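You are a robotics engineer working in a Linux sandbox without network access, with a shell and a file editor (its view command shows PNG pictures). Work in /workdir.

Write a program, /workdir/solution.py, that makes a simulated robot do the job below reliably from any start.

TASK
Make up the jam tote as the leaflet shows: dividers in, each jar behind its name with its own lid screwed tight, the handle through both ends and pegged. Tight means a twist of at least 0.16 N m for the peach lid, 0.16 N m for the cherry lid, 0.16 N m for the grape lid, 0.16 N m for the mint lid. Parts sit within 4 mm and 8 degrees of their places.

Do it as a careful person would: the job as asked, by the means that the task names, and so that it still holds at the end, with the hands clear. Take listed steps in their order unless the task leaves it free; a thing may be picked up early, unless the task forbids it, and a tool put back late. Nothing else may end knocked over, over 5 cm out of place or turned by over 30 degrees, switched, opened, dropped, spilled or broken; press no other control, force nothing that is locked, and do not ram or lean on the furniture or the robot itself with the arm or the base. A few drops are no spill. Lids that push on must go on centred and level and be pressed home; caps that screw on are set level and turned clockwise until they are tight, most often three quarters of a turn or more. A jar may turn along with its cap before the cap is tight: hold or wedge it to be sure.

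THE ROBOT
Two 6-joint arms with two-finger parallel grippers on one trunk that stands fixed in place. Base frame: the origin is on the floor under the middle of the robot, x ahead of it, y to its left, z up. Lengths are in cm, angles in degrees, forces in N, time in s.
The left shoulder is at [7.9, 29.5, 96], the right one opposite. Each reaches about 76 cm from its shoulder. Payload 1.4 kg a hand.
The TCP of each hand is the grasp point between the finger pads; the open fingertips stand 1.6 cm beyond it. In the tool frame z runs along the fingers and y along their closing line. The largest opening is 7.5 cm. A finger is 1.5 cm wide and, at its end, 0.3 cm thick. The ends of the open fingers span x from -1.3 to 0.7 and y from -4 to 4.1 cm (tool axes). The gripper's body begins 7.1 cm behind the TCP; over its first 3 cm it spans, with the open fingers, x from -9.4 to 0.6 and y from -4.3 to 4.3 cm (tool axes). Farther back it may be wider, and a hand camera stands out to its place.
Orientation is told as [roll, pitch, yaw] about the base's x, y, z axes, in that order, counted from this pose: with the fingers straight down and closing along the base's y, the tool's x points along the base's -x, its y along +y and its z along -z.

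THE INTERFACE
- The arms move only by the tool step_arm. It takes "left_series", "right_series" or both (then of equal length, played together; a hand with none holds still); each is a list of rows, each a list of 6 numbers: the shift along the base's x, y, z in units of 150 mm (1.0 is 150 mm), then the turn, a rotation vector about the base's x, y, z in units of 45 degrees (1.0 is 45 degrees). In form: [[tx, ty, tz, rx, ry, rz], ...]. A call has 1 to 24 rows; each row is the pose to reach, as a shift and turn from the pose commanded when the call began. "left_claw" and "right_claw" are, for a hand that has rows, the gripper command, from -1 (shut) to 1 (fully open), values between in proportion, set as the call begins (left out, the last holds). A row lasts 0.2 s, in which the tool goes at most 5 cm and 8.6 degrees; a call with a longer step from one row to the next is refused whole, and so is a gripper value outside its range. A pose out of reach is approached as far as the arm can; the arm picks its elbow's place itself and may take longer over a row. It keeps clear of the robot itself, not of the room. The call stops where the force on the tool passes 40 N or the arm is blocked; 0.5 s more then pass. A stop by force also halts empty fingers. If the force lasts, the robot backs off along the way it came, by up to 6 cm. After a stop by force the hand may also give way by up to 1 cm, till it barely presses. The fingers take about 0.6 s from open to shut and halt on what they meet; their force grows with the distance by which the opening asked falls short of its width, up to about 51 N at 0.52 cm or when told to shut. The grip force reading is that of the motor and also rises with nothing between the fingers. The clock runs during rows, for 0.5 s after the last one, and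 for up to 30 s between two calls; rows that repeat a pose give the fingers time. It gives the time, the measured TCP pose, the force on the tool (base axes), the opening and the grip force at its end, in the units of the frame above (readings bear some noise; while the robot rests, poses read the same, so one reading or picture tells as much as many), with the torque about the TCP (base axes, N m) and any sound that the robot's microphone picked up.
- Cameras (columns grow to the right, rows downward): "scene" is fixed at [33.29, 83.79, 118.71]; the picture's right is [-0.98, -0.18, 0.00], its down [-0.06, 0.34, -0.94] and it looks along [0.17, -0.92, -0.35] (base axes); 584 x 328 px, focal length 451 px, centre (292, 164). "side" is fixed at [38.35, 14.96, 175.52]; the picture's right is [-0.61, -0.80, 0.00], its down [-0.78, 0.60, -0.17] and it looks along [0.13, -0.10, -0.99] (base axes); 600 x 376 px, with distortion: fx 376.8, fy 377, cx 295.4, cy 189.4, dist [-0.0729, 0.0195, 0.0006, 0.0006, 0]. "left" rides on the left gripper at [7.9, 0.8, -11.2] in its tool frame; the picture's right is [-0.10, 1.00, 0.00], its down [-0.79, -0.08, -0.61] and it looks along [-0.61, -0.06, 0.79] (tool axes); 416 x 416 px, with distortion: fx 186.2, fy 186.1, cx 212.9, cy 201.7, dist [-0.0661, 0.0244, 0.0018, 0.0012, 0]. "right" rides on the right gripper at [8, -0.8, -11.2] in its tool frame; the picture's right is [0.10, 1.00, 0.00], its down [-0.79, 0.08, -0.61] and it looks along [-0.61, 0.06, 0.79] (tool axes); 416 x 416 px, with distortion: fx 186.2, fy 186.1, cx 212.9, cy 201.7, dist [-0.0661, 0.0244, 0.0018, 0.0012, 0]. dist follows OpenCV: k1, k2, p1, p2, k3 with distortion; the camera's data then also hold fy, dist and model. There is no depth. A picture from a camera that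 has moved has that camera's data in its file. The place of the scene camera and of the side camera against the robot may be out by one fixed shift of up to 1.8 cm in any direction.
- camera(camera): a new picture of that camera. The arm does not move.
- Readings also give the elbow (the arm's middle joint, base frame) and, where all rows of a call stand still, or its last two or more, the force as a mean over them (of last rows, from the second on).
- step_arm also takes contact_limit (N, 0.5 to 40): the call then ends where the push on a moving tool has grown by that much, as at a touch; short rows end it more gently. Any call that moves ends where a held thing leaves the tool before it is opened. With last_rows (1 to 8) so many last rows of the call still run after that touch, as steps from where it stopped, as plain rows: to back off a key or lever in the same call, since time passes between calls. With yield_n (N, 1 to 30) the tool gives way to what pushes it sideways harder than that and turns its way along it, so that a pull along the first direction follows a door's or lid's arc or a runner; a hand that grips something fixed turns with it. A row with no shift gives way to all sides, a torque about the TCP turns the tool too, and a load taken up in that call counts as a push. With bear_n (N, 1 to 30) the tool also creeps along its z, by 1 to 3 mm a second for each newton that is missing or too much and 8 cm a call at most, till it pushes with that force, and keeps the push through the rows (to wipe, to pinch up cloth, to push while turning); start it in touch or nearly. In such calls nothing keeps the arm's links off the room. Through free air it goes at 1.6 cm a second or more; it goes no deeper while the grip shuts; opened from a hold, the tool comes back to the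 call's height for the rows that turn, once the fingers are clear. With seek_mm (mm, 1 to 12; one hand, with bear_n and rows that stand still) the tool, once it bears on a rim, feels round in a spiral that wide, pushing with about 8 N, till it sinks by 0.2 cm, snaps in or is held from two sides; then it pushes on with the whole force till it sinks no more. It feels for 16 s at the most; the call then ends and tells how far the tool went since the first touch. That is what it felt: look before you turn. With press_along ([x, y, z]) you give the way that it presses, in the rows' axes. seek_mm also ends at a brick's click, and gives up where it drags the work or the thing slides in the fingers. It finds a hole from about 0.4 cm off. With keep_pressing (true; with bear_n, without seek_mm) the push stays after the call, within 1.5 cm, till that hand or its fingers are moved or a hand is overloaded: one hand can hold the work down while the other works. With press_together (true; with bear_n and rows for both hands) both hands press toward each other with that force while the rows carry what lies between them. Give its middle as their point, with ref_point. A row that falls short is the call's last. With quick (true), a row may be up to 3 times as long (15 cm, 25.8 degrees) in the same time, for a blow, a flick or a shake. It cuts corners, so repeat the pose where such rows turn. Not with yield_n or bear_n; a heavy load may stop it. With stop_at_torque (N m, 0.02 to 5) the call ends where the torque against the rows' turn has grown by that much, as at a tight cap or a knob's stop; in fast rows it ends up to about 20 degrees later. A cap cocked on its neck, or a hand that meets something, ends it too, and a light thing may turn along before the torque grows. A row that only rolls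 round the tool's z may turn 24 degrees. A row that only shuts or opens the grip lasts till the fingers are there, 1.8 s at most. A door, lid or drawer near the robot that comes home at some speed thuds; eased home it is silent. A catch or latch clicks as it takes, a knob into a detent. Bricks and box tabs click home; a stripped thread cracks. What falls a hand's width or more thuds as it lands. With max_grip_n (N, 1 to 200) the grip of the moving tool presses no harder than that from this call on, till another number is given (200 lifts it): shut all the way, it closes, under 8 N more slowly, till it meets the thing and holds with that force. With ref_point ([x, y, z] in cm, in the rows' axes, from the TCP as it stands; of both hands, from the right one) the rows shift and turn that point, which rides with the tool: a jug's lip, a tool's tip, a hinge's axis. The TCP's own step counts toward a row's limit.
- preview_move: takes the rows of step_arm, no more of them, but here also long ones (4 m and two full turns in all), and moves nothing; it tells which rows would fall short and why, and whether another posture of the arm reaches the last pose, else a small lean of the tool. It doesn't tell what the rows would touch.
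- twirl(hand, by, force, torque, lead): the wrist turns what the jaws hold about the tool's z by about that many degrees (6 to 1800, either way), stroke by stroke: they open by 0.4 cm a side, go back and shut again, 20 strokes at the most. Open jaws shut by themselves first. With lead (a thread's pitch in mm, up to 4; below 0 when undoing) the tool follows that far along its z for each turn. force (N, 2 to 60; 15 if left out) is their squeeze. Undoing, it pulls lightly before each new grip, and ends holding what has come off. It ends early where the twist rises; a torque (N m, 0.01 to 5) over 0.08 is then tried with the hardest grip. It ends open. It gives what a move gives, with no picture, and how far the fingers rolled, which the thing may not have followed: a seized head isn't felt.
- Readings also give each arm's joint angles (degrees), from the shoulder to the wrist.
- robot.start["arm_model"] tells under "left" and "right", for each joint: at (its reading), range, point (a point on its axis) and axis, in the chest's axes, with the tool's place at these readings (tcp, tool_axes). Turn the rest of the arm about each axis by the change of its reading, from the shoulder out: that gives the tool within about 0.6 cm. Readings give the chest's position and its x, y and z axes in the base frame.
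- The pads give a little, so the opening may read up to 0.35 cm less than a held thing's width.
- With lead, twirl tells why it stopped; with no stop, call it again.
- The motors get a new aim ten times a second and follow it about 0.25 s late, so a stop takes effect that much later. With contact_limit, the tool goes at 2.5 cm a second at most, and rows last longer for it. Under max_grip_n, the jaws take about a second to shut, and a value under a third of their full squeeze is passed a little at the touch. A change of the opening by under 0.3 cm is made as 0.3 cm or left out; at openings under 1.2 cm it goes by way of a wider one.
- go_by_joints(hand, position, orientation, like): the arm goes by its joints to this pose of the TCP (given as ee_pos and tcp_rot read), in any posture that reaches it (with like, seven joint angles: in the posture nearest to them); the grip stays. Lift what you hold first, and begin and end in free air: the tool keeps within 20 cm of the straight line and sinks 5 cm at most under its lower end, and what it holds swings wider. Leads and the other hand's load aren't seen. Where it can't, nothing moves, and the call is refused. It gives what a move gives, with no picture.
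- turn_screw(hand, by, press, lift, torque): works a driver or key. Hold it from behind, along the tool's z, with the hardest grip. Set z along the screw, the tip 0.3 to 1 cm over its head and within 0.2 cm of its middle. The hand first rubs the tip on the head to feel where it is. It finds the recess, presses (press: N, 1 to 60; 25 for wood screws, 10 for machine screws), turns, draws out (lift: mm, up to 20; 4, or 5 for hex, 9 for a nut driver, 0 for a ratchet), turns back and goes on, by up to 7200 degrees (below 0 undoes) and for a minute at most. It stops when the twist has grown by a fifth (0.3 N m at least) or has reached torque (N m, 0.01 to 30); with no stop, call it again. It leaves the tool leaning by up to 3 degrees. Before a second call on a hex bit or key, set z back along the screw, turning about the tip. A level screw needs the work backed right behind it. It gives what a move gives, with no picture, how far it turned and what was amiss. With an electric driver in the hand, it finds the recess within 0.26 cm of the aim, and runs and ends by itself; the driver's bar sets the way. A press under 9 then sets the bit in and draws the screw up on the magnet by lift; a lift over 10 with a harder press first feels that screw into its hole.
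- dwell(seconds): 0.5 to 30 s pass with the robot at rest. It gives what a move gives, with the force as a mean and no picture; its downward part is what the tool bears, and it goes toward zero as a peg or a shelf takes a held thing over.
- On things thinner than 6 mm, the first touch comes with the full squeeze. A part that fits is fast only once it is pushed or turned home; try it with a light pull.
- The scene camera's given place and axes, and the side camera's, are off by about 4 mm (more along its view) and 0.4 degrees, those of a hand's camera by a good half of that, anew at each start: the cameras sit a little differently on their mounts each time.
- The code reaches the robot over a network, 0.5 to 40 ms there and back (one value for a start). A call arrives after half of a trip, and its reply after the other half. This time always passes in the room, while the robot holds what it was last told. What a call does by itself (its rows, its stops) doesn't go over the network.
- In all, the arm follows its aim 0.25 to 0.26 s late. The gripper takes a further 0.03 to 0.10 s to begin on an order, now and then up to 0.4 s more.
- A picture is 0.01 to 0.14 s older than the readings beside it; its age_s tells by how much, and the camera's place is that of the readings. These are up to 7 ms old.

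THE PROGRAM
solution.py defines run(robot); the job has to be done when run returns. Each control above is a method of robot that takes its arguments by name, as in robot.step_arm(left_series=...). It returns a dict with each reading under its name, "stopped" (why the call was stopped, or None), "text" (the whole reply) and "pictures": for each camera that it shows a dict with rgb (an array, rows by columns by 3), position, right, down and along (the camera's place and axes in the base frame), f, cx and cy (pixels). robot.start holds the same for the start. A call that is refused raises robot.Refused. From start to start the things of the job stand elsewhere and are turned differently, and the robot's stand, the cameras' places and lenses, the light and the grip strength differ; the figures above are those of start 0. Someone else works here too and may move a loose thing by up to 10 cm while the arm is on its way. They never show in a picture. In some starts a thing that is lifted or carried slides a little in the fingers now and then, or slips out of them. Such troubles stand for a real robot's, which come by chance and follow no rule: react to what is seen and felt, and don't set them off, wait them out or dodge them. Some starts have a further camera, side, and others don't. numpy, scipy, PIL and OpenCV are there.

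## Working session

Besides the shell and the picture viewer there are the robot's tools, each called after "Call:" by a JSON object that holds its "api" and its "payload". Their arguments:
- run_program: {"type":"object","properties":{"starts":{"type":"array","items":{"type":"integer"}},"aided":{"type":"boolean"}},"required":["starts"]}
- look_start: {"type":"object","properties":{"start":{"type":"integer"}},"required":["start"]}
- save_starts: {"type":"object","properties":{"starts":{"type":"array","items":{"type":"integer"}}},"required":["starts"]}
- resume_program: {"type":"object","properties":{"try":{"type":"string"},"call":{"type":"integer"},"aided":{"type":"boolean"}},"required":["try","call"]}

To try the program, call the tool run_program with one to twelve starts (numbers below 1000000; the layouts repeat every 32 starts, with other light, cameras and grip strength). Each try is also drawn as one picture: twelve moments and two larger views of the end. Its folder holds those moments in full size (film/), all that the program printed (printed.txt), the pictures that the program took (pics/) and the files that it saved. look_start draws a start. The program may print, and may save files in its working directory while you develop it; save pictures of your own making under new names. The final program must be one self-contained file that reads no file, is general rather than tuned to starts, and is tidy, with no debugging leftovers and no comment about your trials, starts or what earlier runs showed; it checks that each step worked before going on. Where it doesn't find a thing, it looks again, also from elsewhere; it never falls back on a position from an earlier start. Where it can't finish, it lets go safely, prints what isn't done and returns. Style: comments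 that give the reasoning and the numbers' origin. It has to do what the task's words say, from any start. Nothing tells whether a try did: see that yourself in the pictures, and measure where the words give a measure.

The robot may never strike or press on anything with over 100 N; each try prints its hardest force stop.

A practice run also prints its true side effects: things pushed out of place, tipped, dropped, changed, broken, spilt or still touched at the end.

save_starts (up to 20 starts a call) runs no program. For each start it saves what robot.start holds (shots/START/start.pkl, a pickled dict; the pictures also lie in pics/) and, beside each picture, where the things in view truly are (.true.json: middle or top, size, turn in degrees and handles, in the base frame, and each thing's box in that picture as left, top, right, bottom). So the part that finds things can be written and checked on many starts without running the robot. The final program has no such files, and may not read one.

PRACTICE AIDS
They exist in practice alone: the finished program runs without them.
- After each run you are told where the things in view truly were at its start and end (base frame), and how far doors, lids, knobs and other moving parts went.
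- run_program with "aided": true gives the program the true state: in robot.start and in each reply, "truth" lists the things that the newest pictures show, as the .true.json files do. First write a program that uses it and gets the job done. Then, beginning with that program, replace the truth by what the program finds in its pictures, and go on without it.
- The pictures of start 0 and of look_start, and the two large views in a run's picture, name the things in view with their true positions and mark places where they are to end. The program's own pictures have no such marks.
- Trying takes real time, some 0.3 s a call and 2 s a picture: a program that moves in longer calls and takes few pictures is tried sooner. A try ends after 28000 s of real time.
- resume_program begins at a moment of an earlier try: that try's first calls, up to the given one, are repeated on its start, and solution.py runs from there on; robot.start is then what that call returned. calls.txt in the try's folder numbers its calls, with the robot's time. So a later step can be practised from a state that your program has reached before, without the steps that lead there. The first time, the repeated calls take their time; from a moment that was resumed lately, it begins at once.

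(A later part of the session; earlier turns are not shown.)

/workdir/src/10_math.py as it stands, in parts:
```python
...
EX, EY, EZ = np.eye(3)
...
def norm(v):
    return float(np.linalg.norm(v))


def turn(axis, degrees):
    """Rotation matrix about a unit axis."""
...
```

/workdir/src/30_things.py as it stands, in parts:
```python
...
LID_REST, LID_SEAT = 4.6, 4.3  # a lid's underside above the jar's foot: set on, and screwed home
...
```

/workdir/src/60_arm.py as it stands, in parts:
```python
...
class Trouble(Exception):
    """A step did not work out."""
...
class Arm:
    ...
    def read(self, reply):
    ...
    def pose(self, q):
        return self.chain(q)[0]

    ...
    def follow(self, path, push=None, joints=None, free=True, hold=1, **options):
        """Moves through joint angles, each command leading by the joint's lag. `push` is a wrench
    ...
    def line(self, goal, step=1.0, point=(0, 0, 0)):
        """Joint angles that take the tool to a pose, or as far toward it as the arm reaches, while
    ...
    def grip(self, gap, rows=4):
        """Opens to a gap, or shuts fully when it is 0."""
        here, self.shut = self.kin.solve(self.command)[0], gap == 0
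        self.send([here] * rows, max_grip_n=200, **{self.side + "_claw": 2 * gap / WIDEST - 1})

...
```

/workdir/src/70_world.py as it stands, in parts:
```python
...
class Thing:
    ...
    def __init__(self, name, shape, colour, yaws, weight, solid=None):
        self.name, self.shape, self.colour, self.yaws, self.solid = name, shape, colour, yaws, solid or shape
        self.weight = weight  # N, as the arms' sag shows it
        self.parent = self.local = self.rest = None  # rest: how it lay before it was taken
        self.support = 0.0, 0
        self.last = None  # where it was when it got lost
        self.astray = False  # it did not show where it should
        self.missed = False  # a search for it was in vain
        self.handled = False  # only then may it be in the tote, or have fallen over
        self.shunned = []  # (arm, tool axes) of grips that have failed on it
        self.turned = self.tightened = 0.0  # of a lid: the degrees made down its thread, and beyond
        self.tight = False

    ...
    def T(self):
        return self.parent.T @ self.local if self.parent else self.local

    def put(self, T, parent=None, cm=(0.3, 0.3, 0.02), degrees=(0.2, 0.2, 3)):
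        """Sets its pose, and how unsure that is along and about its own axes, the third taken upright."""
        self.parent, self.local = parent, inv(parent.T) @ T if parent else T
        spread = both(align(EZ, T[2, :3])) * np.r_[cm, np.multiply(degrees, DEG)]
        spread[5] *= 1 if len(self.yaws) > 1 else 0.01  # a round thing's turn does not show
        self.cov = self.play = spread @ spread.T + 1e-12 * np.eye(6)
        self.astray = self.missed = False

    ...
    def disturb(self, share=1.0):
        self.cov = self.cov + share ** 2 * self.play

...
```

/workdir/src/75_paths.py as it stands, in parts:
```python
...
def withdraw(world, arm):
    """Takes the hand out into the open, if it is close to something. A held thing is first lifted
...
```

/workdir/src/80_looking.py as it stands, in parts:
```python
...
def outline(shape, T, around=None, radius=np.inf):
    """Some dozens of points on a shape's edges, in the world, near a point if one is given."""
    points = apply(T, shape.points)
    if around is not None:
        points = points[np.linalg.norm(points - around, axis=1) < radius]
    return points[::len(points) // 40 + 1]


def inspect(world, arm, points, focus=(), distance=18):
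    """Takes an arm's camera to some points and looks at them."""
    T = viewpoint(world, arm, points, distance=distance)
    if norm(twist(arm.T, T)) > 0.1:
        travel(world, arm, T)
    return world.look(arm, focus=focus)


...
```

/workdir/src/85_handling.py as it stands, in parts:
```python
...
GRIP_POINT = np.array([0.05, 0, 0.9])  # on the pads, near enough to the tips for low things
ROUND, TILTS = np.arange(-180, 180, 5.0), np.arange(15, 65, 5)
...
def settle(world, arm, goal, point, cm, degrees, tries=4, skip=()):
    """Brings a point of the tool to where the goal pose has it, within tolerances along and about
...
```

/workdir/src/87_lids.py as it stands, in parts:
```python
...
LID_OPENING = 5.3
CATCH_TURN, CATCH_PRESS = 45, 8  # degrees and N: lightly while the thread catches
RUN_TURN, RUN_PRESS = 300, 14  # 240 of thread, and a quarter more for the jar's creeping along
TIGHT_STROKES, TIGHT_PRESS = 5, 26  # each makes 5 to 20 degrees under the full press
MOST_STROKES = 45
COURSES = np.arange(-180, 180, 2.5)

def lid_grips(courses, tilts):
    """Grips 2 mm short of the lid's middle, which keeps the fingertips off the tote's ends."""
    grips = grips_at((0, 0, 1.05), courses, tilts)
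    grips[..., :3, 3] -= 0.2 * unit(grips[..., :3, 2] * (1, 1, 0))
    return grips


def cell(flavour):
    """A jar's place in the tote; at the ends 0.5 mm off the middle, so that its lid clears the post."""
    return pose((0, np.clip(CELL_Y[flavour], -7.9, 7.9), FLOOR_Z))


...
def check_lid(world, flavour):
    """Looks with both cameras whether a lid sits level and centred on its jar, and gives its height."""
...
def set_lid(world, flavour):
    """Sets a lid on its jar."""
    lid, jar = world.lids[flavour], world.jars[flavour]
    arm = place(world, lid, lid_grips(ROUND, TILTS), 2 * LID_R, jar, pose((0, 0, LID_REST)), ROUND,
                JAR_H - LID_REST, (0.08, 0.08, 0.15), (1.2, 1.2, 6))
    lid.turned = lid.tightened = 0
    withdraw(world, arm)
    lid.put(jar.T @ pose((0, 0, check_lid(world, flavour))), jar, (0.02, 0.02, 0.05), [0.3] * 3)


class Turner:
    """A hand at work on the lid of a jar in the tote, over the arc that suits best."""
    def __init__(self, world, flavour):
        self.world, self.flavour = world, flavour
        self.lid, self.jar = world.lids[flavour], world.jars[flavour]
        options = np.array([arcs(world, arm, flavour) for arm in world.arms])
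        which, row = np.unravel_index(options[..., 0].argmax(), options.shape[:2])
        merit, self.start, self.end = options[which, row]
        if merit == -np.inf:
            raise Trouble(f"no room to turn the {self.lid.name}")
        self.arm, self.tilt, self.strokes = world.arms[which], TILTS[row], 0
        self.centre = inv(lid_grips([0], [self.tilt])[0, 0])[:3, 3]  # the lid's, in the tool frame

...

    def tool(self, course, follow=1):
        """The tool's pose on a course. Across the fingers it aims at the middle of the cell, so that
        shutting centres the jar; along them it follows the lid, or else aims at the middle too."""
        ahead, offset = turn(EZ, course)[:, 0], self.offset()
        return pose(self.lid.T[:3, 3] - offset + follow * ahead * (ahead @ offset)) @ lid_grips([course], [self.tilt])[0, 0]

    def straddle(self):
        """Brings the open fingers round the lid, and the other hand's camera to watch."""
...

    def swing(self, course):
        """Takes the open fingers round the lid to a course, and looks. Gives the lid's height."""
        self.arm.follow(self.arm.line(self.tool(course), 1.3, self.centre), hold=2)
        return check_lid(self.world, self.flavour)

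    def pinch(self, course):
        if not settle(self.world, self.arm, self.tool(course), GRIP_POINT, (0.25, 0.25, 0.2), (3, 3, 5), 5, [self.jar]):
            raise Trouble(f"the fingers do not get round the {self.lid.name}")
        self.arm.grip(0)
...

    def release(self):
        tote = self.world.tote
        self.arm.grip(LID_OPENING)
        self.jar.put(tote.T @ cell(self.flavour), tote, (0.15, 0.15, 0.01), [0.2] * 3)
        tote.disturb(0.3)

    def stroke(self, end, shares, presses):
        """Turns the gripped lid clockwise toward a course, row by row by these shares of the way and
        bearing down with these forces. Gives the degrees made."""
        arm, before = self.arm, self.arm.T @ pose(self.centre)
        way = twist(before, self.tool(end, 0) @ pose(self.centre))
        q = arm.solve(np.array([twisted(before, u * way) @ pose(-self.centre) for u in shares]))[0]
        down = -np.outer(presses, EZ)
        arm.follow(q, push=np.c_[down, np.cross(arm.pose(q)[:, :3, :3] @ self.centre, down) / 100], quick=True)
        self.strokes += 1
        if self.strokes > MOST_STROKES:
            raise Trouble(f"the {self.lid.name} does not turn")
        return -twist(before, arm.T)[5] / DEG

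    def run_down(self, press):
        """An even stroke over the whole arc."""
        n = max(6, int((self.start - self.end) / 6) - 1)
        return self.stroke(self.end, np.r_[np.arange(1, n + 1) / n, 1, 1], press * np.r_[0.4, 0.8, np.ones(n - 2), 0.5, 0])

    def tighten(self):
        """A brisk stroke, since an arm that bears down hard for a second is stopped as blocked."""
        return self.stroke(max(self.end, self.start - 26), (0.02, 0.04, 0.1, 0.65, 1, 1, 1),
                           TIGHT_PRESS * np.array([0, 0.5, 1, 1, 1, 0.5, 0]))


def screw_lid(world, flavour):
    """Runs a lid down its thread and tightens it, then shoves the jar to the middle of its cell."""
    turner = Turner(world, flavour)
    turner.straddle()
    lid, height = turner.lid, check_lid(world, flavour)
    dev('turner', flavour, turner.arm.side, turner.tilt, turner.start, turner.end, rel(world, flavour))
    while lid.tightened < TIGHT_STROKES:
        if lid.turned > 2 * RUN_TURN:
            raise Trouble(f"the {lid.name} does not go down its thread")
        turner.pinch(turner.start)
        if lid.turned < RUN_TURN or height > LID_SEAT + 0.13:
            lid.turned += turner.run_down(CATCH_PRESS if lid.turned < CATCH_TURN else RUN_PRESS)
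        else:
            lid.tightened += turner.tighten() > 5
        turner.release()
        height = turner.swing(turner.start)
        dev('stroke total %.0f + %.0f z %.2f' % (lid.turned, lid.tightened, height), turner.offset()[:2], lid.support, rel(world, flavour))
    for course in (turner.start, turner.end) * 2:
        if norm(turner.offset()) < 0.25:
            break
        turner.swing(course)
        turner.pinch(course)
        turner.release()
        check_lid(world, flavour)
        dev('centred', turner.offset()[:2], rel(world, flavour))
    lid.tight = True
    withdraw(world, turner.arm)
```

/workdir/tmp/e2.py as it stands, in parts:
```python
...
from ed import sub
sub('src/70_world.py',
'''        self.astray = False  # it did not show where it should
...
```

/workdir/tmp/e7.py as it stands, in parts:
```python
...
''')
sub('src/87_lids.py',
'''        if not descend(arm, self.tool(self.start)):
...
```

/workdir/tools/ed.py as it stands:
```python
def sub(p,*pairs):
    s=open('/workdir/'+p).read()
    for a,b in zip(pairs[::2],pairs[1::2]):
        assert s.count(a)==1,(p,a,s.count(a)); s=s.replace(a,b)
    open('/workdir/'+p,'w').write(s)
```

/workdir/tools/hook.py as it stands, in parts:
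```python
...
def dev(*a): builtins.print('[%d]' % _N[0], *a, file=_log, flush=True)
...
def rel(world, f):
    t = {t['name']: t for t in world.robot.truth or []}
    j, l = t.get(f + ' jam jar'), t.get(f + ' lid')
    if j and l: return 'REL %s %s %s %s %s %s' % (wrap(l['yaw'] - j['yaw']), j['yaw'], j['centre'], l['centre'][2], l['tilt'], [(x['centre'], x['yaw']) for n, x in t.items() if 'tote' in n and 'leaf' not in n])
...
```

View /workdir/tmp/m.jpg

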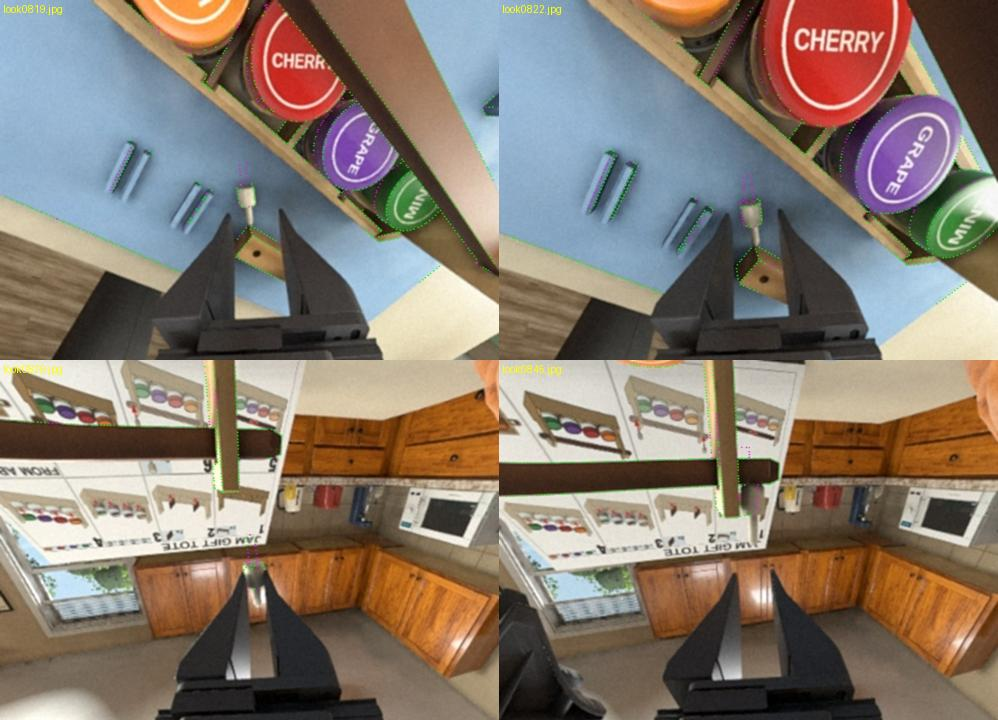

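```bash
cd /workdir; d=runs/044_start133; n=$(grep -n "STATE put-the-handle" $d/dev.txt | cut -d: -f1); tail -n +$n $d/dev.txt | grep -v "travel\|STATE" | sed 's/TRUTH.*handle bar/TRUTH bar/; s/peach lid.*wooden tote/ tote/; s/prep board.*//' | cut -c1-250 | head -60
```

```text
[858] look True 0.3s r 0.85/1375 [-0.    0.05 -0.01] | peg 0.78/30 [-0.   -0.05 -0.   -0.01 -0.   -0.38]
[861] look True 0.3s r 0.81/1446 [ 0.   -0.04  0.02] | peg 0.82/43 [-0.    0.03 -0.   -0.02  0.    0.19]
[863] settle calls 2 0.0s (True, array([ 0.06,  0.08, -0.01, -0.08, -0.36, -0.12]))
[866] pick calls 12 1.0s right peg gap 1.16
[869] look True 0.1s r 0.81/290 [ 0.02 -0.    0.04] | tote 0.73/128 [ 0.01  0.01 -0.    0.   -0.    0.14] | handle 0.94/127 [ 0.01  0.01 -0.01 -0.02  0.12  0.13] | peg 0.66/35 [ 0.08 -0.05  0.05 -0.02  0.15 -0.04]
[874] look True 0.4s r 0.85/491 [-0.04  0.03 -0.03] l 0.78/652 [ 0.04 -0.04  0.05] | tote 0.78/428 [-0.01  0.02  0.01 -0.01  0.   -0.32] | handle 0.91/287 [-0.02  0.02  0.01 -0.06 -0.29 -0.32] | peg 0.73/43 [-0.16 -0.18 -0.11 -0.76  0.21  0.04]
[878] settle calls 4 0.0s (True, array([ 0.01, -0.02, -0.15,  0.46,  0.5 , -0.68]))
[879] dipped [-0.2  -0.01 -0.04 -1.06  0.51  0.71] 0.75
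[879] set_in calls 9 0.5s 
[880] press_home calls 1 0.0s (np.True_, array([-0.03, -0.04, -0.07, -0.06,  0.35, -0.05]))
[882] look True 0.4s r 0.80/553 [0.   0.02 0.01] l 0.79/565 [-0.   -0.02  0.  ] | tote 0.77/415 [-0.01 -0.03  0.   -0.01  0.03  0.04] | handle 0.85/248 [-0.02 -0.01 -0.    0.    0.02  0.19] | peg 0.75/20 [-0.   -0.   -0.02  0.33 -0.17 -0.01]
[882] sits [ 0.03 -0.03 -0.1 ]
[886] look True 0.6s r 0.83/402 [-0.02  0.01 -0.04] l 0.82/622 [ 0.   -0.01  0.  ] | tote 0.76/384 [ 0.   -0.02  0.01 -0.   -0.02 -0.  ] | peg 0.81/25 [-0.03 -0.24  0.13 -0.37  0.71  0.02]
[886] verify peg [-0.   -0.01  0.33] 0.5853347906621411 (0.8068244270033287, 25)
[886] PRINT Trouble (peg the handle's left end): the peg does not sit in its place
[886] TRUTH bar [54.7, -3.9, 85.4] yaw -94.0 tilt 0; handle peg [55.4, 8.1, 86.3] yaw -56.0 tilt 7; handle peg [45.5, -12.2, 76.6] yaw -90.0 tilt 0;  tote [54.8, -3.7, 81.1] yaw -94.0 tilt 0; 
[888] look True 0.3s r 0.82/1596 [ 0.01 -0.02  0.02] | tote 0.87/798 [ 0.01  0.    0.02 -0.14 -0.1   0.09]
[888] recover calls 2 0.7s 
[892] look True 0.1s r 0.92/422 [-0.01  0.04  0.03] | peg 0.66/19 [ 0.03  0.11  0.04 -1.25  0.16  0.01]
[895] look True 0.2s r 0.78/802 [ 0.01  0.01 -0.  ] | peg 0.74/23 [-0.17 -0.05  0.05 -0.49 -0.55  0.01]
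[899] settle calls 4 0.0s (True, array([ 0.03, -0.02,  0.1 ,  0.05, -0.44, -0.85]))
[901] pick TROUBLE the fingers missed the peg
[901] PRINT Trouble (peg the handle's left end): the fingers missed the peg
[901] TRUTH bar [54.7, -3.9, 85.4] yaw -94.0 tilt 0; handle peg [55.4, 8.1, 86.3] yaw -56.0 tilt 7; handle peg [45.5, -12.2, 76.6] yaw -90.0 tilt 0;  tote [54.8, -3.7, 81.1] yaw -94.0 tilt 0; 
[904] look True 0.4s r 0.85/1637 [0.   0.   0.02] | tote 0.84/972 [-0.15  0.27 -0.01  0.03  0.21 -1.09]
[904] recover calls 3 0.8s 
[908] look True 0.1s l 0.77/435 [-0.   -0.08  0.05] | peg 0.76/22 [ 0.06  0.23 -0.46 -0.56 -0.85  0.02]
[911] look True 0.2s l 0.76/910 [0.02 0.05 0.02] | peg 0.66/18 [ 0.    0.01 -0.    0.29  0.01 -0.  ]
[911] settle calls 0 0.0s (True, array([0.08, 0.  , 0.02, 0.23, 0.  , 0.1 ]))
[913] pick TROUBLE the fingers missed the peg
[913] PRINT Trouble (peg the handle's left end): the fingers missed the peg
[913] TRUTH bar [54.6, -3.5, 85.4] yaw -95.0 tilt 0; handle peg [55.6, 8.4, 85.8] yaw -50.0 tilt 0; handle peg [45.5, -12.2, 76.6] yaw -90.0 tilt 0;  tote [54.6, -3.4, 81.1] yaw -95.0 tilt 0; 
[915] look True 0.3s r 0.86/1640 [-0.02  0.02 -0.01] | tote 0.84/950 [-0.3   0.12 -0.01  0.01  0.09 -1.65]
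[915] recover calls 2 0.7s 
[917] look True 0.2s l 0.84/1175 [ 0.03 -0.02  0.05] | peg 0.75/15 [ 0.08  0.13  0.05 -0.36  0.91 -0.03]
[920] look True 0.2s l 0.81/1198 [-0.01  0.01 -0.04] | peg 0.70/23 [-0.02  0.04  0.05  0.6  -0.11  0.  ]
[920] settle calls 0 0.0s (True, array([ 0.1 ,  0.  , -0.  ,  0.43, -0.4 ,  0.36]))
[922] pick TROUBLE the fingers missed the peg
[922] PRINT Trouble (peg the handle's left end): the fingers missed the peg
[922] TRUTH bar [54.2, -3.3, 85.4] yaw -97.0 tilt 0; handle peg [55.6, 8.6, 85.8] yaw -52.0 tilt 0; handle peg [45.5, -12.2, 76.6] yaw -90.0 tilt 0;  tote [54.3, -3.2, 81.1] yaw -97.0 tilt 0; 
[924] look True 0.3s r 0.85/1653 [-0.01  0.01 -0.  ] | tote 0.83/964 [0.12 0.13 0.   0.04 0.05 0.56]
[924] recover calls 2 0.7s 
[927] look True 0.1s r 0.92/429 [ 0.02 -0.    0.05] | peg 0.77/29 [ 0.08  0.18 -0.04  0.48 -1.78  0.06]
[930] look True 0.2s r 0.81/814 [ 0.03 -0.04 -0.01] | peg 0.74/22 [ 0.02  0.03 -0.01  0.11 -0.13  0.  ]
[934] settle calls 4 0.0s (True, array([ 0.01,  0.02,  0.1 , -0.03, -0.3 , -0.29]))
[936] pick TROUBLE the fingers missed the peg
[936] PRINT Trouble (peg the handle's left end): the fingers missed the peg
[936] TRUTH bar [54.3, -3.2, 85.4] yaw -96.0 tilt 0; handle peg [55.6, 8.8, 85.8] yaw -51.0 tilt 0; handle peg [45.5, -12.2, 76.6] yaw -90.0 tilt 0;  tote [54.4, -3.0, 81.1] yaw -96.0 tilt 0; 
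[939] look True 0.3s r 0.82/1624 [-0.03  0.03 -0.01] | tote 0.83/864 [ 0.08  0.08 -0.   -0.1  -0.17 -0.04]
[939] recover calls 3 0.7s 
[942] look True 0.1s l 0.86/415 [0.02 0.   0.06] | peg 0.76/26 [ 0.08  0.16 -0.    0.53 -1.04  0.04]
[945] look True 0.2s l 0.73/906 [ 0.    0.01 -0.  ] | peg 0.74/21 [ 0.04  0.01 -0.02  0.2   0.14 -0.  ]
[947] settle calls 2 0.0s (True, array([ 0.01, -0.02, -0.11,  0.24,  0.37, -0.21]))
[949] pick TROUBLE the fingers missed the peg
[949] PRINT Trouble (peg the handle's left end): the fingers missed the peg
[949] TRUTH bar [54.4, -3.1, 85.4] yaw -96.0 tilt 0; handle peg [55.7, 8.9, 85.8] yaw -52.0 tilt 0; handle peg [45.5, -12.2, 76.6] yaw -90.0 tilt 0;  tote [54.4, -2.9, 81.1] yaw -96.0 tilt 0; 
[951] PRINT Not done: peg the handle's left end; peg the handle's right end
```

```bash
cd /workdir; d=runs/044_start128; n=$(grep -n "STATE screw-the-cherry" $d/dev.txt | cut -d: -f1); tail -n +$n $d/dev.txt | grep -v "STATE" | sed 's/TRUTH.*handle bar/TRUTH bar/; s/peach lid.*wooden tote/ tote/; s/prep board.*//' | cut -c1-230 | head -24; for s in runs/04[2-4]_start*; do grep -H "slipped\|was moved" $s/printed.txt; done | sed 's/printed.txt//; s/runs.//' | cut -c1-140; grep -o "handle peg[^;]*;" runs/044_start139/dev.txt | tail -2;  grep -o "wooden tote[^;]*;" runs/044_start139/dev.txt | tail -1
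```

```text
[742] travel calls 3 1.3s right at [  9.49 -17.13   4.59] course 90 tilt 52 q [ 14. -36.  71.   5. -27. -74.] err [ 0.16 -0.   -0.02]
[743] look True 0.2s r 0.76/274 [-0.01 -0.05  0.02] | handle 0.93/100 [-0.04 -0.2  -0.    0.09  0.02  0.38]
[745] look True 0.2s r 0.68/310 [-0.03 -0.01  0.03] | handle 0.91/80 [ 0.1  -0.01 -0.    0.09  0.02  0.87]
[749] settle calls 4 0.0s (True, array([-0.08, -0.  , -0.04,  0.38,  0.26,  0.1 ]))
[751] pick calls 13 1.9s right handle gap 1.73
[752] STOPPED stopped in row 7 (right hand): the held thing left the tool; the commanded pose is now the measured one
[752] travel TROUBLE the handle slipped out
[752] PRINT Trouble (put the handle through both ends): the handle slipped out
[752] TRUTH bar [67.6, 2.0, 76.6] yaw -89.0 tilt 0; handle peg [45.5, 2.2, 76.6] yaw -90.0 tilt 0; handle peg [45.5, -2.2, 76.6] yaw -90.0 tilt 0;  tote [55.9, 5.9, 81.1] yaw -90.0 tilt 0; 
[756] travel calls 2 0.0s left at [-2.84  1.24 10.25] course -9 tilt 41 q [-26. -54.  81.  24.  -6. -14.] err [ 0.09 -0.21  0.03]
[757] look True 0.3s l 0.82/1381 [-0.02 -0.02 -0.01] | tote 0.84/913 [ 0.01 -0.03  0.03  0.03 -0.08  0.16]
[757] recover calls 5 0.5s 
[758] travel calls 1 0.1s left at [-21.4  24.8  26.2] course -10 tilt 15 q [  2. -90.  84.  82.   6.  14.] err [0.04 0.04 0.14]
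[760] travel calls 2 0.0s right at [  3.63 -21.04   5.91] course 77 tilt 48 q [  5. -29.  44.  56. -49. -60.] err [ 0.15 -0.11  0.14]
[761] look True 0.1s r 0.60/573 [-0.05  0.18 -0.05]
[761] PRINT Trouble (lift the handle off the board): the handle is out of reach
[761] TRUTH bar [71.4, -3.0, 75.5] yaw -89.0 tilt 90; handle peg [45.5, 2.2, 76.6] yaw -90.0 tilt 0; handle peg [45.5, -2.2, 76.6] yaw -90.0 tilt 0;  tote [55.9, 5.9, 81.1] yaw -90.0 tilt 0; 
[762] travel calls 1 1.1s right at [-1.26 -3.44 11.  ] course 44 tilt 47 q [ 32. -48.  70.  18. -10.  -5.] err [-0.19  0.2   0.02]
[763] look True 0.3s r 0.79/1569 [-0.   -0.01 -0.1 ] | tote 0.82/832 [-0.03 -0.02  0.01  0.03  0.05  0.29]
[763] recover calls 2 1.6s 
[763] PRINT Trouble (lift the handle off the board): the handle is out of reach
[763] TRUTH bar [71.4, -3.0, 75.5] yaw -89.0 tilt 90; handle peg [45.5, 2.2, 76.6] yaw -90.0 tilt 0; handle peg [45.5, -2.2, 76.6] yaw -90.0 tilt 0;  tote [55.9, 5.9, 81.1] yaw -90.0 tilt 0; 
[764] look True 0.3s r 0.80/1570 [-0.01  0.02 -0.  ] | tote 0.82/837 [ 0.01  0.01 -0.01  0.02  0.02  0.03]
[764] recover calls 1 0.5s 
043_start5/:Trouble (screw the peach lid tight): the tote was moved
043_start7/:Trouble (put the left divider in): the divider slipped out
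044_start128/:Trouble (put the mint jar behind its name): the mint jar was moved
044_start128/:Trouble (put the handle through both ends): the handle slipped out
044_start138/:Trouble (put the cherry jar behind its name): the cherry jar was moved
044_start145/:Trouble (put the right divider in): the divider slipped out
044_start145/:Trouble (set the mint lid on): the mint lid was moved
handle peg [55.7, 9.0, 85.8] yaw -78.0 tilt 0;
handle peg [51.8, -8.6, 75.4] yaw 3.0 tilt 90;
wooden tote [55.7, -3.4, 81.1] yaw -90.0 tilt 0;
```

```bash
cd /workdir; cat tools/lids.py; python3 tools/lids.py 044 | cut -c1-200 | head -50
```

```text
import sys,re,glob
for f in sorted(glob.glob('/workdir/runs/%s_start*/dev.txt'%sys.argv[1])):
    cur=None; out={}
    for l in open(f):
        m=re.match(r'\[(\d+)\] turner (\w+) (\w+) (\d+) (\S+) (\S+) REL (\S+)',l)
        if m: cur=out.setdefault(m[2],dict(h='',r=[],last=float(m[7]),tot=0,stop=0,c=0,off='')); cur['h']+=m[3][0]+m[4]+'/%d '%(float(m[5])-float(m[6]))
        m=re.match(r'\[(\d+)\] stroke total (\d+) \+ (\d+) z (\S+) .*REL (\S+) (\S+)',l)
        if m and cur: cur['tot']-=(float(m[5])-cur['last']+180)%360-180; cur['last']=float(m[5]); cur['r'].append((int(m[2]),int(m[3]),round(cur['tot'])))
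        if 'STOPPED' in l and cur: cur['stop']+=1
        if 'centred' in l and cur: cur['c']+=1
    print(f.split('/')[-2].split('start')[1],*['%s %sn%d s%d c%d %s>%s |'%(k[:2],v['h'],len(v['r']),v['stop'],v['c'],[x[2] for x in v['r'] if not x[1]][-2:],[x[2] for x in v['r'] if x[1]]) for k,v in out.items()])
128 pe r50/20 n20 s0 c4 [248, 252]>[266, 270, 270, 270, 270] | mi l45/27 n16 s5 c0 [254, 256]>[258, 263, 270, 270, 270] | gr l50/50 n11 s5 c0 [236, 261]>[262, 262, 263, 263, 264] | ch l35/52 n11 s5 c0
132 pe r45/27 n16 s0 c2 [243, 256]>[266, 268, 270, 270, 270] | mi l55/20 n20 s5 c1 [252, 255]>[256, 257, 258, 259, 261] | gr l50/57 n11 s0 c2 [251, 266]>[269, 269, 269, 269, 269] | ch r40/35 n14 s0 c2
133 pe r45/27 n16 s0 c4 [249, 258]>[267, 270, 269, 270, 270] | mi l55/20 n20 s5 c1 [249, 249]>[252, 256, 257, 257, 258] | gr l55/70 n10 s0 c0 [254, 267]>[270, 270, 270, 271, 270] | ch r40/37 n13 s0 c1
136 pe r50/25 n17 s0 c4 [250, 253]>[268, 270, 269, 270, 270] | mi l55/20 n20 s5 c0 [253, 257]>[259, 261, 261, 262, 261] | gr l50/50 n11 s1 c0 [233, 259]>[264, 264, 268, 270, 269] | ch r40/37 n13 s0 c1
138 pe r45/25 n17 s0 c2 [246, 256]>[270, 270, 270, 270, 270] | mi r45/17 n23 s0 c4 [254, 257]>[264, 271, 270, 270, 271] | gr r25/57 r25/57 r25/62 r25/60 r25/60 r25/60 n11 s0 c0 [256, 256]>[] |
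139 pe r45/27 n16 s0 c4 [245, 255]>[266, 270, 270, 269, 270] | mi l55/20 n20 s5 c1 [253, 254]>[256, 258, 259, 258, 258] | gr l50/45 n12 s5 c0 [236, 260]>[263, 267, 267, 269, 269] | ch r40/40 n13 s0 c4
141 pe r55/15 n25 s0 c4 [251, 253]>[261, 265, 270, 270, 270] | mi l45/27 n16 s5 c1 [245, 254]>[261, 263, 262, 262, 262] | gr l45/57 n11 s0 c0 [246, 262]>[264, 268, 269, 269, 269] | ch l30/47 n12 s0 c4
142 pe r50/22 n19 s0 c4 [252, 252]>[263, 270, 270, 270, 270] | mi l45/22 n19 s5 c0 [255, 258]>[260, 262, 262, 262, 269] | gr l55/70 n10 s0 c0 [251, 270]>[270, 270, 271, 271, 270] | ch l35/45 n12 s5 c0
143 pe r45/22 n19 s0 c4 [254, 258]>[270, 270, 270, 270, 270] | mi r45/17 n23 s1 c0 [255, 257]>[266, 270, 270, 269, 270] | gr r30/47 r30/47 r25/50 r25/50 r30/55 r30/55 n13 s0 c0 [257, 256]>[] |
145 pe r45/25 n17 s0 c4 [241, 257]>[271, 270, 270, 271, 270] | mi r45/15 n25 s0 c0 [252, 254]>[261, 267, 270, 270, 270] | gr r25/55 r25/57 r25/57 r25/57 r25/57 r25/57 n11 s0 c0 [256, 255]>[] |
146 pe r50/20 n20 s0 c4 [247, 254]>[259, 269, 269, 270, 270] | mi l55/22 n19 s5 c0 [252, 258]>[258, 261, 263, 269, 269] | gr l45/70 n10 s0 c2 [247, 256]>[263, 263, 263, 270, 269] | ch l35/45 n12 s5 c0
157 pe r45/25 n17 s0 c4 [237, 256]>[265, 270, 271, 271, 271] | mi r45/17 n22 s0 c0 [246, 256]>[266, 269, 270, 270, 269] | gr r25/57 r25/60 r25/60 r25/62 r25/62 r25/62 n11 s0 c0 [257, 257]>[] |
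```

```bash
cd /workdir; cp -r src tmp/src_044; cat > tmp/e1.py <<'EOF'
import sys; sys.path.insert(0,'tools')
from ed import sub
sub('src/87_lids.py',
'''TIGHT_STROKES, TIGHT_PRESS = 5, 26  # each makes 5 to 20 degrees under the full press
MOST_STROKES = 45
''','''TIGHT_TURN, TIGHT_PRESS = 80, (26, 31)  # the press starts at the first and may grow to the second
MOST_STROKES = 50
''',
'''        self.arm, self.tilt, self.strokes = world.arms[which], TILTS[row], 0
''','''        self.arm, self.tilt, self.strokes, self.press = world.arms[which], TILTS[row], 0, TIGHT_PRESS[0]
''',
'''    def tool(self, course, follow=1):
        """The tool's pose on a course. Across the fingers it aims at the middle of the cell, so that
        shutting centres the jar; along them it follows the lid, or else aims at the middle too."""
        ahead, offset = turn(EZ, course)[:, 0], self.offset()
        return pose(self.lid.T[:3, 3] - offset + follow * ahead * (ahead @ offset)) @ lid_grips([course], [self.tilt])[0, 0]
''','''    def tool(self, course, aim=None):
        """The tool's pose on a course, for a lid at `aim` from the middle of the cell. Left out, it
        follows the lid along the fingers only, so that shutting centres the jar across them."""
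        ahead, offset = turn(EZ, course)[:, 0], self.offset()
        aim = ahead * (ahead @ offset) if aim is None else aim
        return pose(self.lid.T[:3, 3] - offset + aim) @ lid_grips([course], [self.tilt])[0, 0]
''',
'''    def swing(self, course):
        """Takes the open fingers round the lid to a course, and looks. Gives the lid's height."""
        self.arm.follow(self.arm.line(self.tool(course), 1.3, self.centre), hold=2)
        return check_lid(self.world, self.flavour)

    def pinch(self, course):
        if not settle(self.world, self.arm, self.tool(course), GRIP_POINT, (0.25, 0.25, 0.2), (3, 3, 5), 5, [self.jar]):
''','''    def pinch(self):
        if not settle(self.world, self.arm, self.tool(self.start), GRIP_POINT, (0.25, 0.25, 0.2), (3, 3, 5), 5, [self.jar]):
''',
'''    def release(self):
        tote = self.world.tote
        self.arm.grip(LID_OPENING)
        self.jar.put(tote.T @ cell(self.flavour), tote, (0.15, 0.15, 0.01), [0.2] * 3)
        tote.disturb(0.3)

    def stroke(self, end, shares, presses):
''','''    def go_back(self):
        """Lets go, takes the open fingers back round the lid, and looks."""
        arm, tote, height = self.arm, self.world.tote, np.interp(self.lid.turned, (0, RUN_TURN), (LID_REST, LID_SEAT))
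        arm.grip(LID_OPENING)
        self.jar.put(tote.T @ cell(self.flavour), tote, (0.15, 0.15, 0.01), [0.2] * 3)
        self.lid.put(self.jar.T @ pose(height * EZ), self.jar, (0.02, 0.02, 0.05), [0.3] * 3)
        tote.disturb(0.3)
        arm.follow(arm.line(self.tool(self.start), 1.3, self.centre), hold=2)
        check_lid(self.world, self.flavour)

    def stroke(self, end, shares, presses, aim=0):
''',
'''self.tool(end, 0) @ pose(self.centre))''','''self.tool(end, aim) @ pose(self.centre))''',
'''    def run_down(self, press):
        """An even stroke over the whole arc."""
        n = max(6, int((self.start - self.end) / 6) - 1)
        return self.stroke(self.end, np.r_[np.arange(1, n + 1) / n, 1, 1], press * np.r_[0.4, 0.8, np.ones(n - 2), 0.5, 0])
''','''    def run_down(self, press, aim=0):
        """An even stroke over the whole arc."""
        n = max(6, int((self.start - self.end) / 6) - 1)
        return self.stroke(self.end, np.r_[np.arange(1, n + 1) / n, 1, 1], press * np.r_[0.4, 0.8, np.ones(n - 2), 0.5, 0], aim)
''')
s=open('src/87_lids.py').read()
i=s.index('    def tighten(self):')
s=s[:i]+'''    def tighten(self):
        """A brisk stroke, since an arm that bears down hard for a second is stopped as blocked. Such a
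        stop shows that the wrist has given way and taken some of the press, so the next is harder."""
        presses = np.maximum(self.press - 12.5 * np.array([3, 2, 1, 0, 0, 0, 1, 2, 3]), 0)
        made = self.stroke(max(self.end, self.start - 26), (0.02, 0.03, 0.05, 0.1, 0.65, 1, 1, 1, 1), presses)
        self.press = min(self.press + 1.2 * bool(self.arm.reply["stopped"]), TIGHT_PRESS[1])
        return made

    def centre_jar(self):
        """The strokes shove a jar into a corner of its cell. Turned with no press, it ends where the hand does."""
        aim = np.zeros(3)
        for _ in range(3):
            self.pinch()
            self.run_down(0, aim)
            self.go_back()
            dev('centred', aim[:2], self.offset()[:2], self.lid.support, rel(self.world, self.flavour))
            if norm(self.offset()) < 0.18:
                break
            aim -= 0.7 * self.offset()


def screw_lid(world, flavour):
    """Runs a lid down its thread and tightens it, and looks from close by whether it is down."""
    turner = Turner(world, flavour)
    lid, jar = turner.lid, turner.jar
    turner.straddle()
    dev('turner', flavour, turner.arm.side, turner.tilt, turner.start, turner.end, rel(world, flavour))
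    while lid.turned < RUN_TURN + TIGHT_TURN:
        turner.pinch()
        if lid.turned < RUN_TURN:
            lid.turned = min(lid.turned + turner.run_down(CATCH_PRESS if lid.turned < CATCH_TURN else RUN_PRESS), RUN_TURN)
        else:
            lid.turned += turner.tighten()
        turner.go_back()
        dev('stroke total %.0f + %.0f z %.2f' % (min(lid.turned, RUN_TURN), max(lid.turned - RUN_TURN, 0), lid.local[2, 3]), turner.offset()[:2], turner.press, lid.support, rel(world, flavour))
    turner.centre_jar()
    withdraw(world, turner.arm)
    lid.disturb(4)
    inspect(world, turner.arm, outline(lid.shape, lid.T), [world.tote, jar, lid])
    dev('down', lid.local[2, 3], turner.offset()[:2], lid.support, rel(world, flavour))
    lid.tight = lid.local[2, 3] < (LID_REST + LID_SEAT) / 2
    if not lid.tight:
        lid.turned = RUN_TURN / 2
        raise Trouble(f"the {lid.name} is not down its thread")
'''
s=s.replace('lid.turned = lid.tightened = 0','lid.turned = 0')
open('src/87_lids.py','w').write(s)
sub('src/70_world.py','''        self.turned = self.tightened = 0.0  # of a lid: the degrees made down its thread, and beyond
''','''        self.turned = 0.0  # of a lid: the degrees that the hand has made with it
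''')
EOF
python3 tmp/e1.py; cat tools/cent.py; cat src/75_paths.py | sed -n 1,170p
```

```text
import sys,re,glob,numpy as np
CY=dict(peach=7.95,cherry=2.65,grape=-2.65,mint=-7.95)
for f in sorted(glob.glob('/workdir/runs/%s_start*/dev.txt'%sys.argv[1])):
    out={}; cur=None
    for l in open(f):
        m=re.match(r'\[\d+\] turner (\w+) (\w+) (\d+) (\S+) (\S+)',l)
        if m: cur=m[1]; out[cur]=['%s%s %s>%s'%(m[2][0],m[3],m[4],m[5])]
        m=re.search(r'(stroke total|centred).*?\[\s*(\S+)\s+(\S+?)\s*\].*REL \S+ \S+ \[(\S+), (\S+), \S+\] \S+ \S+ \[\(\[(\S+), (\S+), \S+\], (\S+)\)',l)
        if m and cur:
            a=np.radians(float(m[8])+90); d=np.array([float(m[4])-float(m[6]),float(m[5])-float(m[7])])
            s='(%.2f %.2f|%.1f %.1f)'%(float(m[2]),float(m[3]),d[0]*np.cos(a)+d[1]*np.sin(a),-d[0]*np.sin(a)+d[1]*np.cos(a)-CY[cur])
            if m[1]=='centred': out[cur].append(s)
            else: out[cur][1:]=[s]
    for k,v in out.items():
        if len(v)>2: print(f.split('start')[1][:3],k[:2],*v)


# ---------------------------------------------------------------- keeping clear

RNG = np.random.default_rng(1)
ROOM = 1.3  # clearance on the way, where the hand strays by up to a centimetre
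NO_BALLS = np.zeros((0, 4))


def load_balls(thing, grip):
    """Points on and in a thing, in the frame of the tool that holds it with `grip` (thing in tool)."""
    points, middle = thing.solid.points[::7], thing.solid.middle
    points = np.vstack([points, middle + (points[::3] - middle) * (0.5, 0.5, 1)])
    return np.c_[apply(grip, points), np.zeros(len(points))]


def arm_balls(arm, q, balls):
    """Hand balls (tool frame) and balls along the links in the world, for a stack of joint angles."""
    T, joints, axes = arm.chain(np.atleast_2d(q))
    hand = balls[:, :3] @ T[:, :3, :3].transpose(0, 2, 1) + T[:, None, :3, 3]
    shoulder, elbow, pitch, wrist = joints[:, 1:5].transpose(1, 0, 2)
    # The forearm starts 6 cm above the elbow, and the yaw motor stands out 10 cm from the wrist.
    crook = elbow + 6 * unit(np.cross(pitch - elbow, axes[:, 2]))
    links = [np.linspace(a, b, n, axis=1) for a, b, n in (((shoulder + elbow) / 2, elbow, 4), (crook, pitch, 7),
                                                         (wrist, wrist - 6.5 * axes[:, 4], 3))]
    return np.concatenate([hand, *links], 1), np.r_[balls[:, 3], np.full(14, 3.7)]


def own_balls(arm, gap=None, coarse=False):
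    balls = hand_balls(arm.gap if gap is None else gap)
    if coarse:
        balls = np.vstack([balls[:-len(BODY_BALLS):3], BODY_BALLS])
    return np.vstack([balls, load_balls(arm.held, arm.held.local)]) if arm.held else balls


def clearances(world, arm, q, balls, skip=(), others=None, reach=2.5):
    """The distance (up to `reach`) from each ball of an arm to everything else, for a stack of joint
    angles. `others` are joint angles of the other arm to keep clear of instead of its present ones."""
    points, radii = arm_balls(arm, q, balls)
    count, points = len(points), points.reshape(-1, 3)
    radii = np.tile(radii, count)
    x, y, z = points.T
    # The table ends 4 cm before the board. Off the board nothing else is modelled, so stay high: the
    # leaflet leans behind it, a heap of cloth may lie on its left, and the robot's stand is in front.
    far = np.minimum.reduce([np.maximum(z + 0.8, -22 - x), 0.89 * (18.5 - x) + 0.45 * z,
                             np.maximum.reduce([33 - np.abs(y), z - np.where(y > 0, 10.5, 2), -12 - x]),
                             np.maximum(x + 50, z - 25)])
    solids = [(BOARD, np.eye(4))] + [(t.solid, t.T) for t in world.known if t not in skip and not t.rides_on(arm)]
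    low = np.flatnonzero(z - radii < max(apply(T, s.middle)[2] + s.radius for s, T in solids[1:] or solids) + reach)
    for shape, T in solids:
        far[low] = np.minimum(far[low], shape.distance(apply(inv(T), points[low]), radii[low] + reach))
    if others is None or len(others):
        centres, sizes = arm_balls(arm.other, arm.other.q if others is None else others, own_balls(arm.other, coarse=True))
        sizes, centres = np.tile(sizes, len(centres)) + 2.0, centres.reshape(-1, 3)
        near = np.flatnonzero(box_distance(points, centres.min(0), centres.max(0)) < radii + sizes.max() + reach)
        far[near] = np.minimum(far[near], (cdist(points[near], centres) - sizes).min(1))
    return np.minimum((far - radii).reshape(count, -1), reach)


def clearance(*args, **options):
    return clearances(*args, **options).min(1)


def span(arm, a, b):
    """About how far the farthest part of the hand goes between two postures."""
    A, B = arm.pose(a), arm.pose(b)
    return max(norm(B[:3, 3] - A[:3, 3]), 0.3 * np.abs(b - a).max(), 15 * norm(twist(A, B)[3:]))


def standoff(world, arm, T, balls, others=None):
    """A pose in the open from which the tool can go straight to T."""
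    back = -T[:3, 2] * (1, 1, 0)
    shifts = np.array([(side[0], side[1], up) for up in (2, 3.5, 6, 9) for side in
                       [(0, 0), *(k * unit(back)[:2] for k in (1.5, 3)), (1.5, 0), (-1.5, 0), (0, 1.5), (0, -1.5)]])
    shares = np.linspace(0, 1, 15) ** 1.2
    q, leeway = arm.solve(poses(T[:3, 3] + shifts[:, None] * shares[:, None], T[:3, :3]))
    each = clearances(world, arm, q.reshape(-1, 6), balls, others=others, reach=ROOM + 0.3).reshape(*leeway.shape, -1)
    clear = each.min(2)
    # No part of the hand should pass a thing closer than it ends up to anything.
    squeeze = np.maximum(np.minimum(each[:, :1], 0.7) - each, 0).max((1, 2))
    merit = (clear[:, -1] - 2 * squeeze + 3 * np.minimum(clear - clear[:, :1], 0).min(1) + np.minimum(clear, 0.8).mean(1)
             - np.abs(shifts) @ (0.1, 0.1, 0.02) - 9 * (leeway.min(1) < 1) - 9 * (clear.min(1) < min(clear[0, 0], 0) - 0.03))
    return shifted(T, shifts[merit.argmax()])


def route(world, arm, goal, room):
    """Postures to pass on the way to a goal, with some room all round: none, one or two, and then the
    goal. Each leg is straight in the joints. None if there is no way."""
    balls, start = own_balls(arm, coarse=True), arm.q
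    ends = clearance(world, arm, np.array([start, goal]), balls)
    nodes, checked = [start, goal], {}

    def free(a, b):
        if (a, b) not in checked:
            q = np.linspace(nodes[a], nodes[b], int(span(arm, nodes[a], nodes[b]) / 1.2) + 3)
            # Next to a tight start or goal the full room cannot be asked for.
            need = np.minimum.reduce([np.full(len(q), room)] + [
                there - 0.15 + 0.1 * np.abs(q - end).max(1) for there, end in zip(ends, (start, goal))])
            checked[a, b] = (clearance(world, arm, q, balls, reach=room + 0.1) > need - 1e-6).all()
        return checked[a, b]

    if free(0, 1):
        return [goal]
    for low, high, scatter in ((2, 9, 1), (4, 15, 1.5), (10, 18, 0.5), (8, 26, 3), (16, 26, 1)):  # ever higher
        shares = RNG.choice([0, 0, 0.25, 0.5, 0.75, 1, 1], 70)[:, None]
        T = arm.pose(start + shares * (goal - start) + RNG.normal(size=(70, 6)) * 4 * max(scatter - 1, 0))
        T[:, :3, 3] += RNG.normal(size=(70, 3)) * 1.5 * scatter + np.outer(RNG.uniform(low, high, 70), (-0.3, 0, 1))
        q, leeway = arm.solve(T)
        nodes[2:] = q[(leeway > 3) & (clearance(world, arm, q, balls, reach=room + 0.4) > room + 0.3)]
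        checked.clear()
        places = np.hstack([arm.pose(np.array(nodes))[:, :3, 3], 0.2 * np.array(nodes)])
        d = cdist(places, places)
        cost = d[0][:, None] + d + d[1][None] + 3 * (d > 0)
        for a, b in zip(*np.unravel_index(np.argsort(cost, None), cost.shape)):
            if min(a, b) > 1 and free(0, a) and free(b, 1) and (a == b or free(a, b)):
                return [nodes[i] for i in dict.fromkeys((a, b, 1))]
            if len(checked) > 160:
                break
    return None


def swing(world, arm, postures):
    """Moves straight in the joints from posture to posture, halting at each. The wrist trails the other
    joints, so the pace drops from 2.8 to 1 cm a row where there is little room. False if it was stopped."""
    path, last = [], arm.q
    for q in postures:
        length = span(arm, last, q)
        u = np.linspace(0, 1, int(length) + 3)
        room = clearance(world, arm, last + np.outer(u, q - last), own_balls(arm, coarse=True), reach=4)
        rows = np.r_[0, np.cumsum(length * u[1] / np.clip(0.7 * room[1:], 1, 2.8))]
        shares = np.interp(rows[-1] * eased(int(rows[-1]) + 2), rows, u)
        path += list(last + np.outer(np.r_[shares, 1], q - last))
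        last = q
    return arm.follow(path)


def withdraw(world, arm):
    """Takes the hand out into the open, if it is close to something. A held thing is first lifted
    straight out of whatever it sits in."""
    if arm.held:
        ups = np.arange(0, 4.5, 0.3)
        q = arm.solve(poses(arm.T[:3, 3] + np.outer(ups, EZ), arm.T[:3, :3]))[0]
        room = clearance(world, arm, q, load_balls(arm.held, arm.held.local), others=[], reach=0.35)
        if room.argmax():  # a shorter lift might be lost in the joints' friction
            arm.follow(arm.line(shifted(arm.T, max(ups[room.argmax()] + 0.3, 1.5) * EZ), 0.6), free=False)
    balls = own_balls(arm)
    if clearance(world, arm, arm.q, balls, others=[])[0] < ROOM:
        arm.follow(arm.line(standoff(world, arm, arm.T, balls)), free=False)


def travel(world, arm, T):
    """Takes the tool to a pose in the open."""
    goal, leeway = arm.solve(T)
    if leeway < 0:
        raise Trouble(f"out of the {arm.side} arm's reach")
    for _ in range(2):
        withdraw(world, arm)
        postures = route(world, arm, goal, ROOM + 1) or route(world, arm, goal, ROOM)
        if not postures:
            raise NoWay(f"no free way for the {arm.side} arm")
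        if swing(world, arm, postures):
            return
        if not arm.reply["stopped"]:
            raise NoWay(f"the {arm.side} arm would meet the robot")
        if "blocked" not in arm.reply["stopped"]:  # that alone may be no more than friction
            break
    raise Trouble(f"the {arm.side} arm was stopped: {arm.reply['stopped']}")
```

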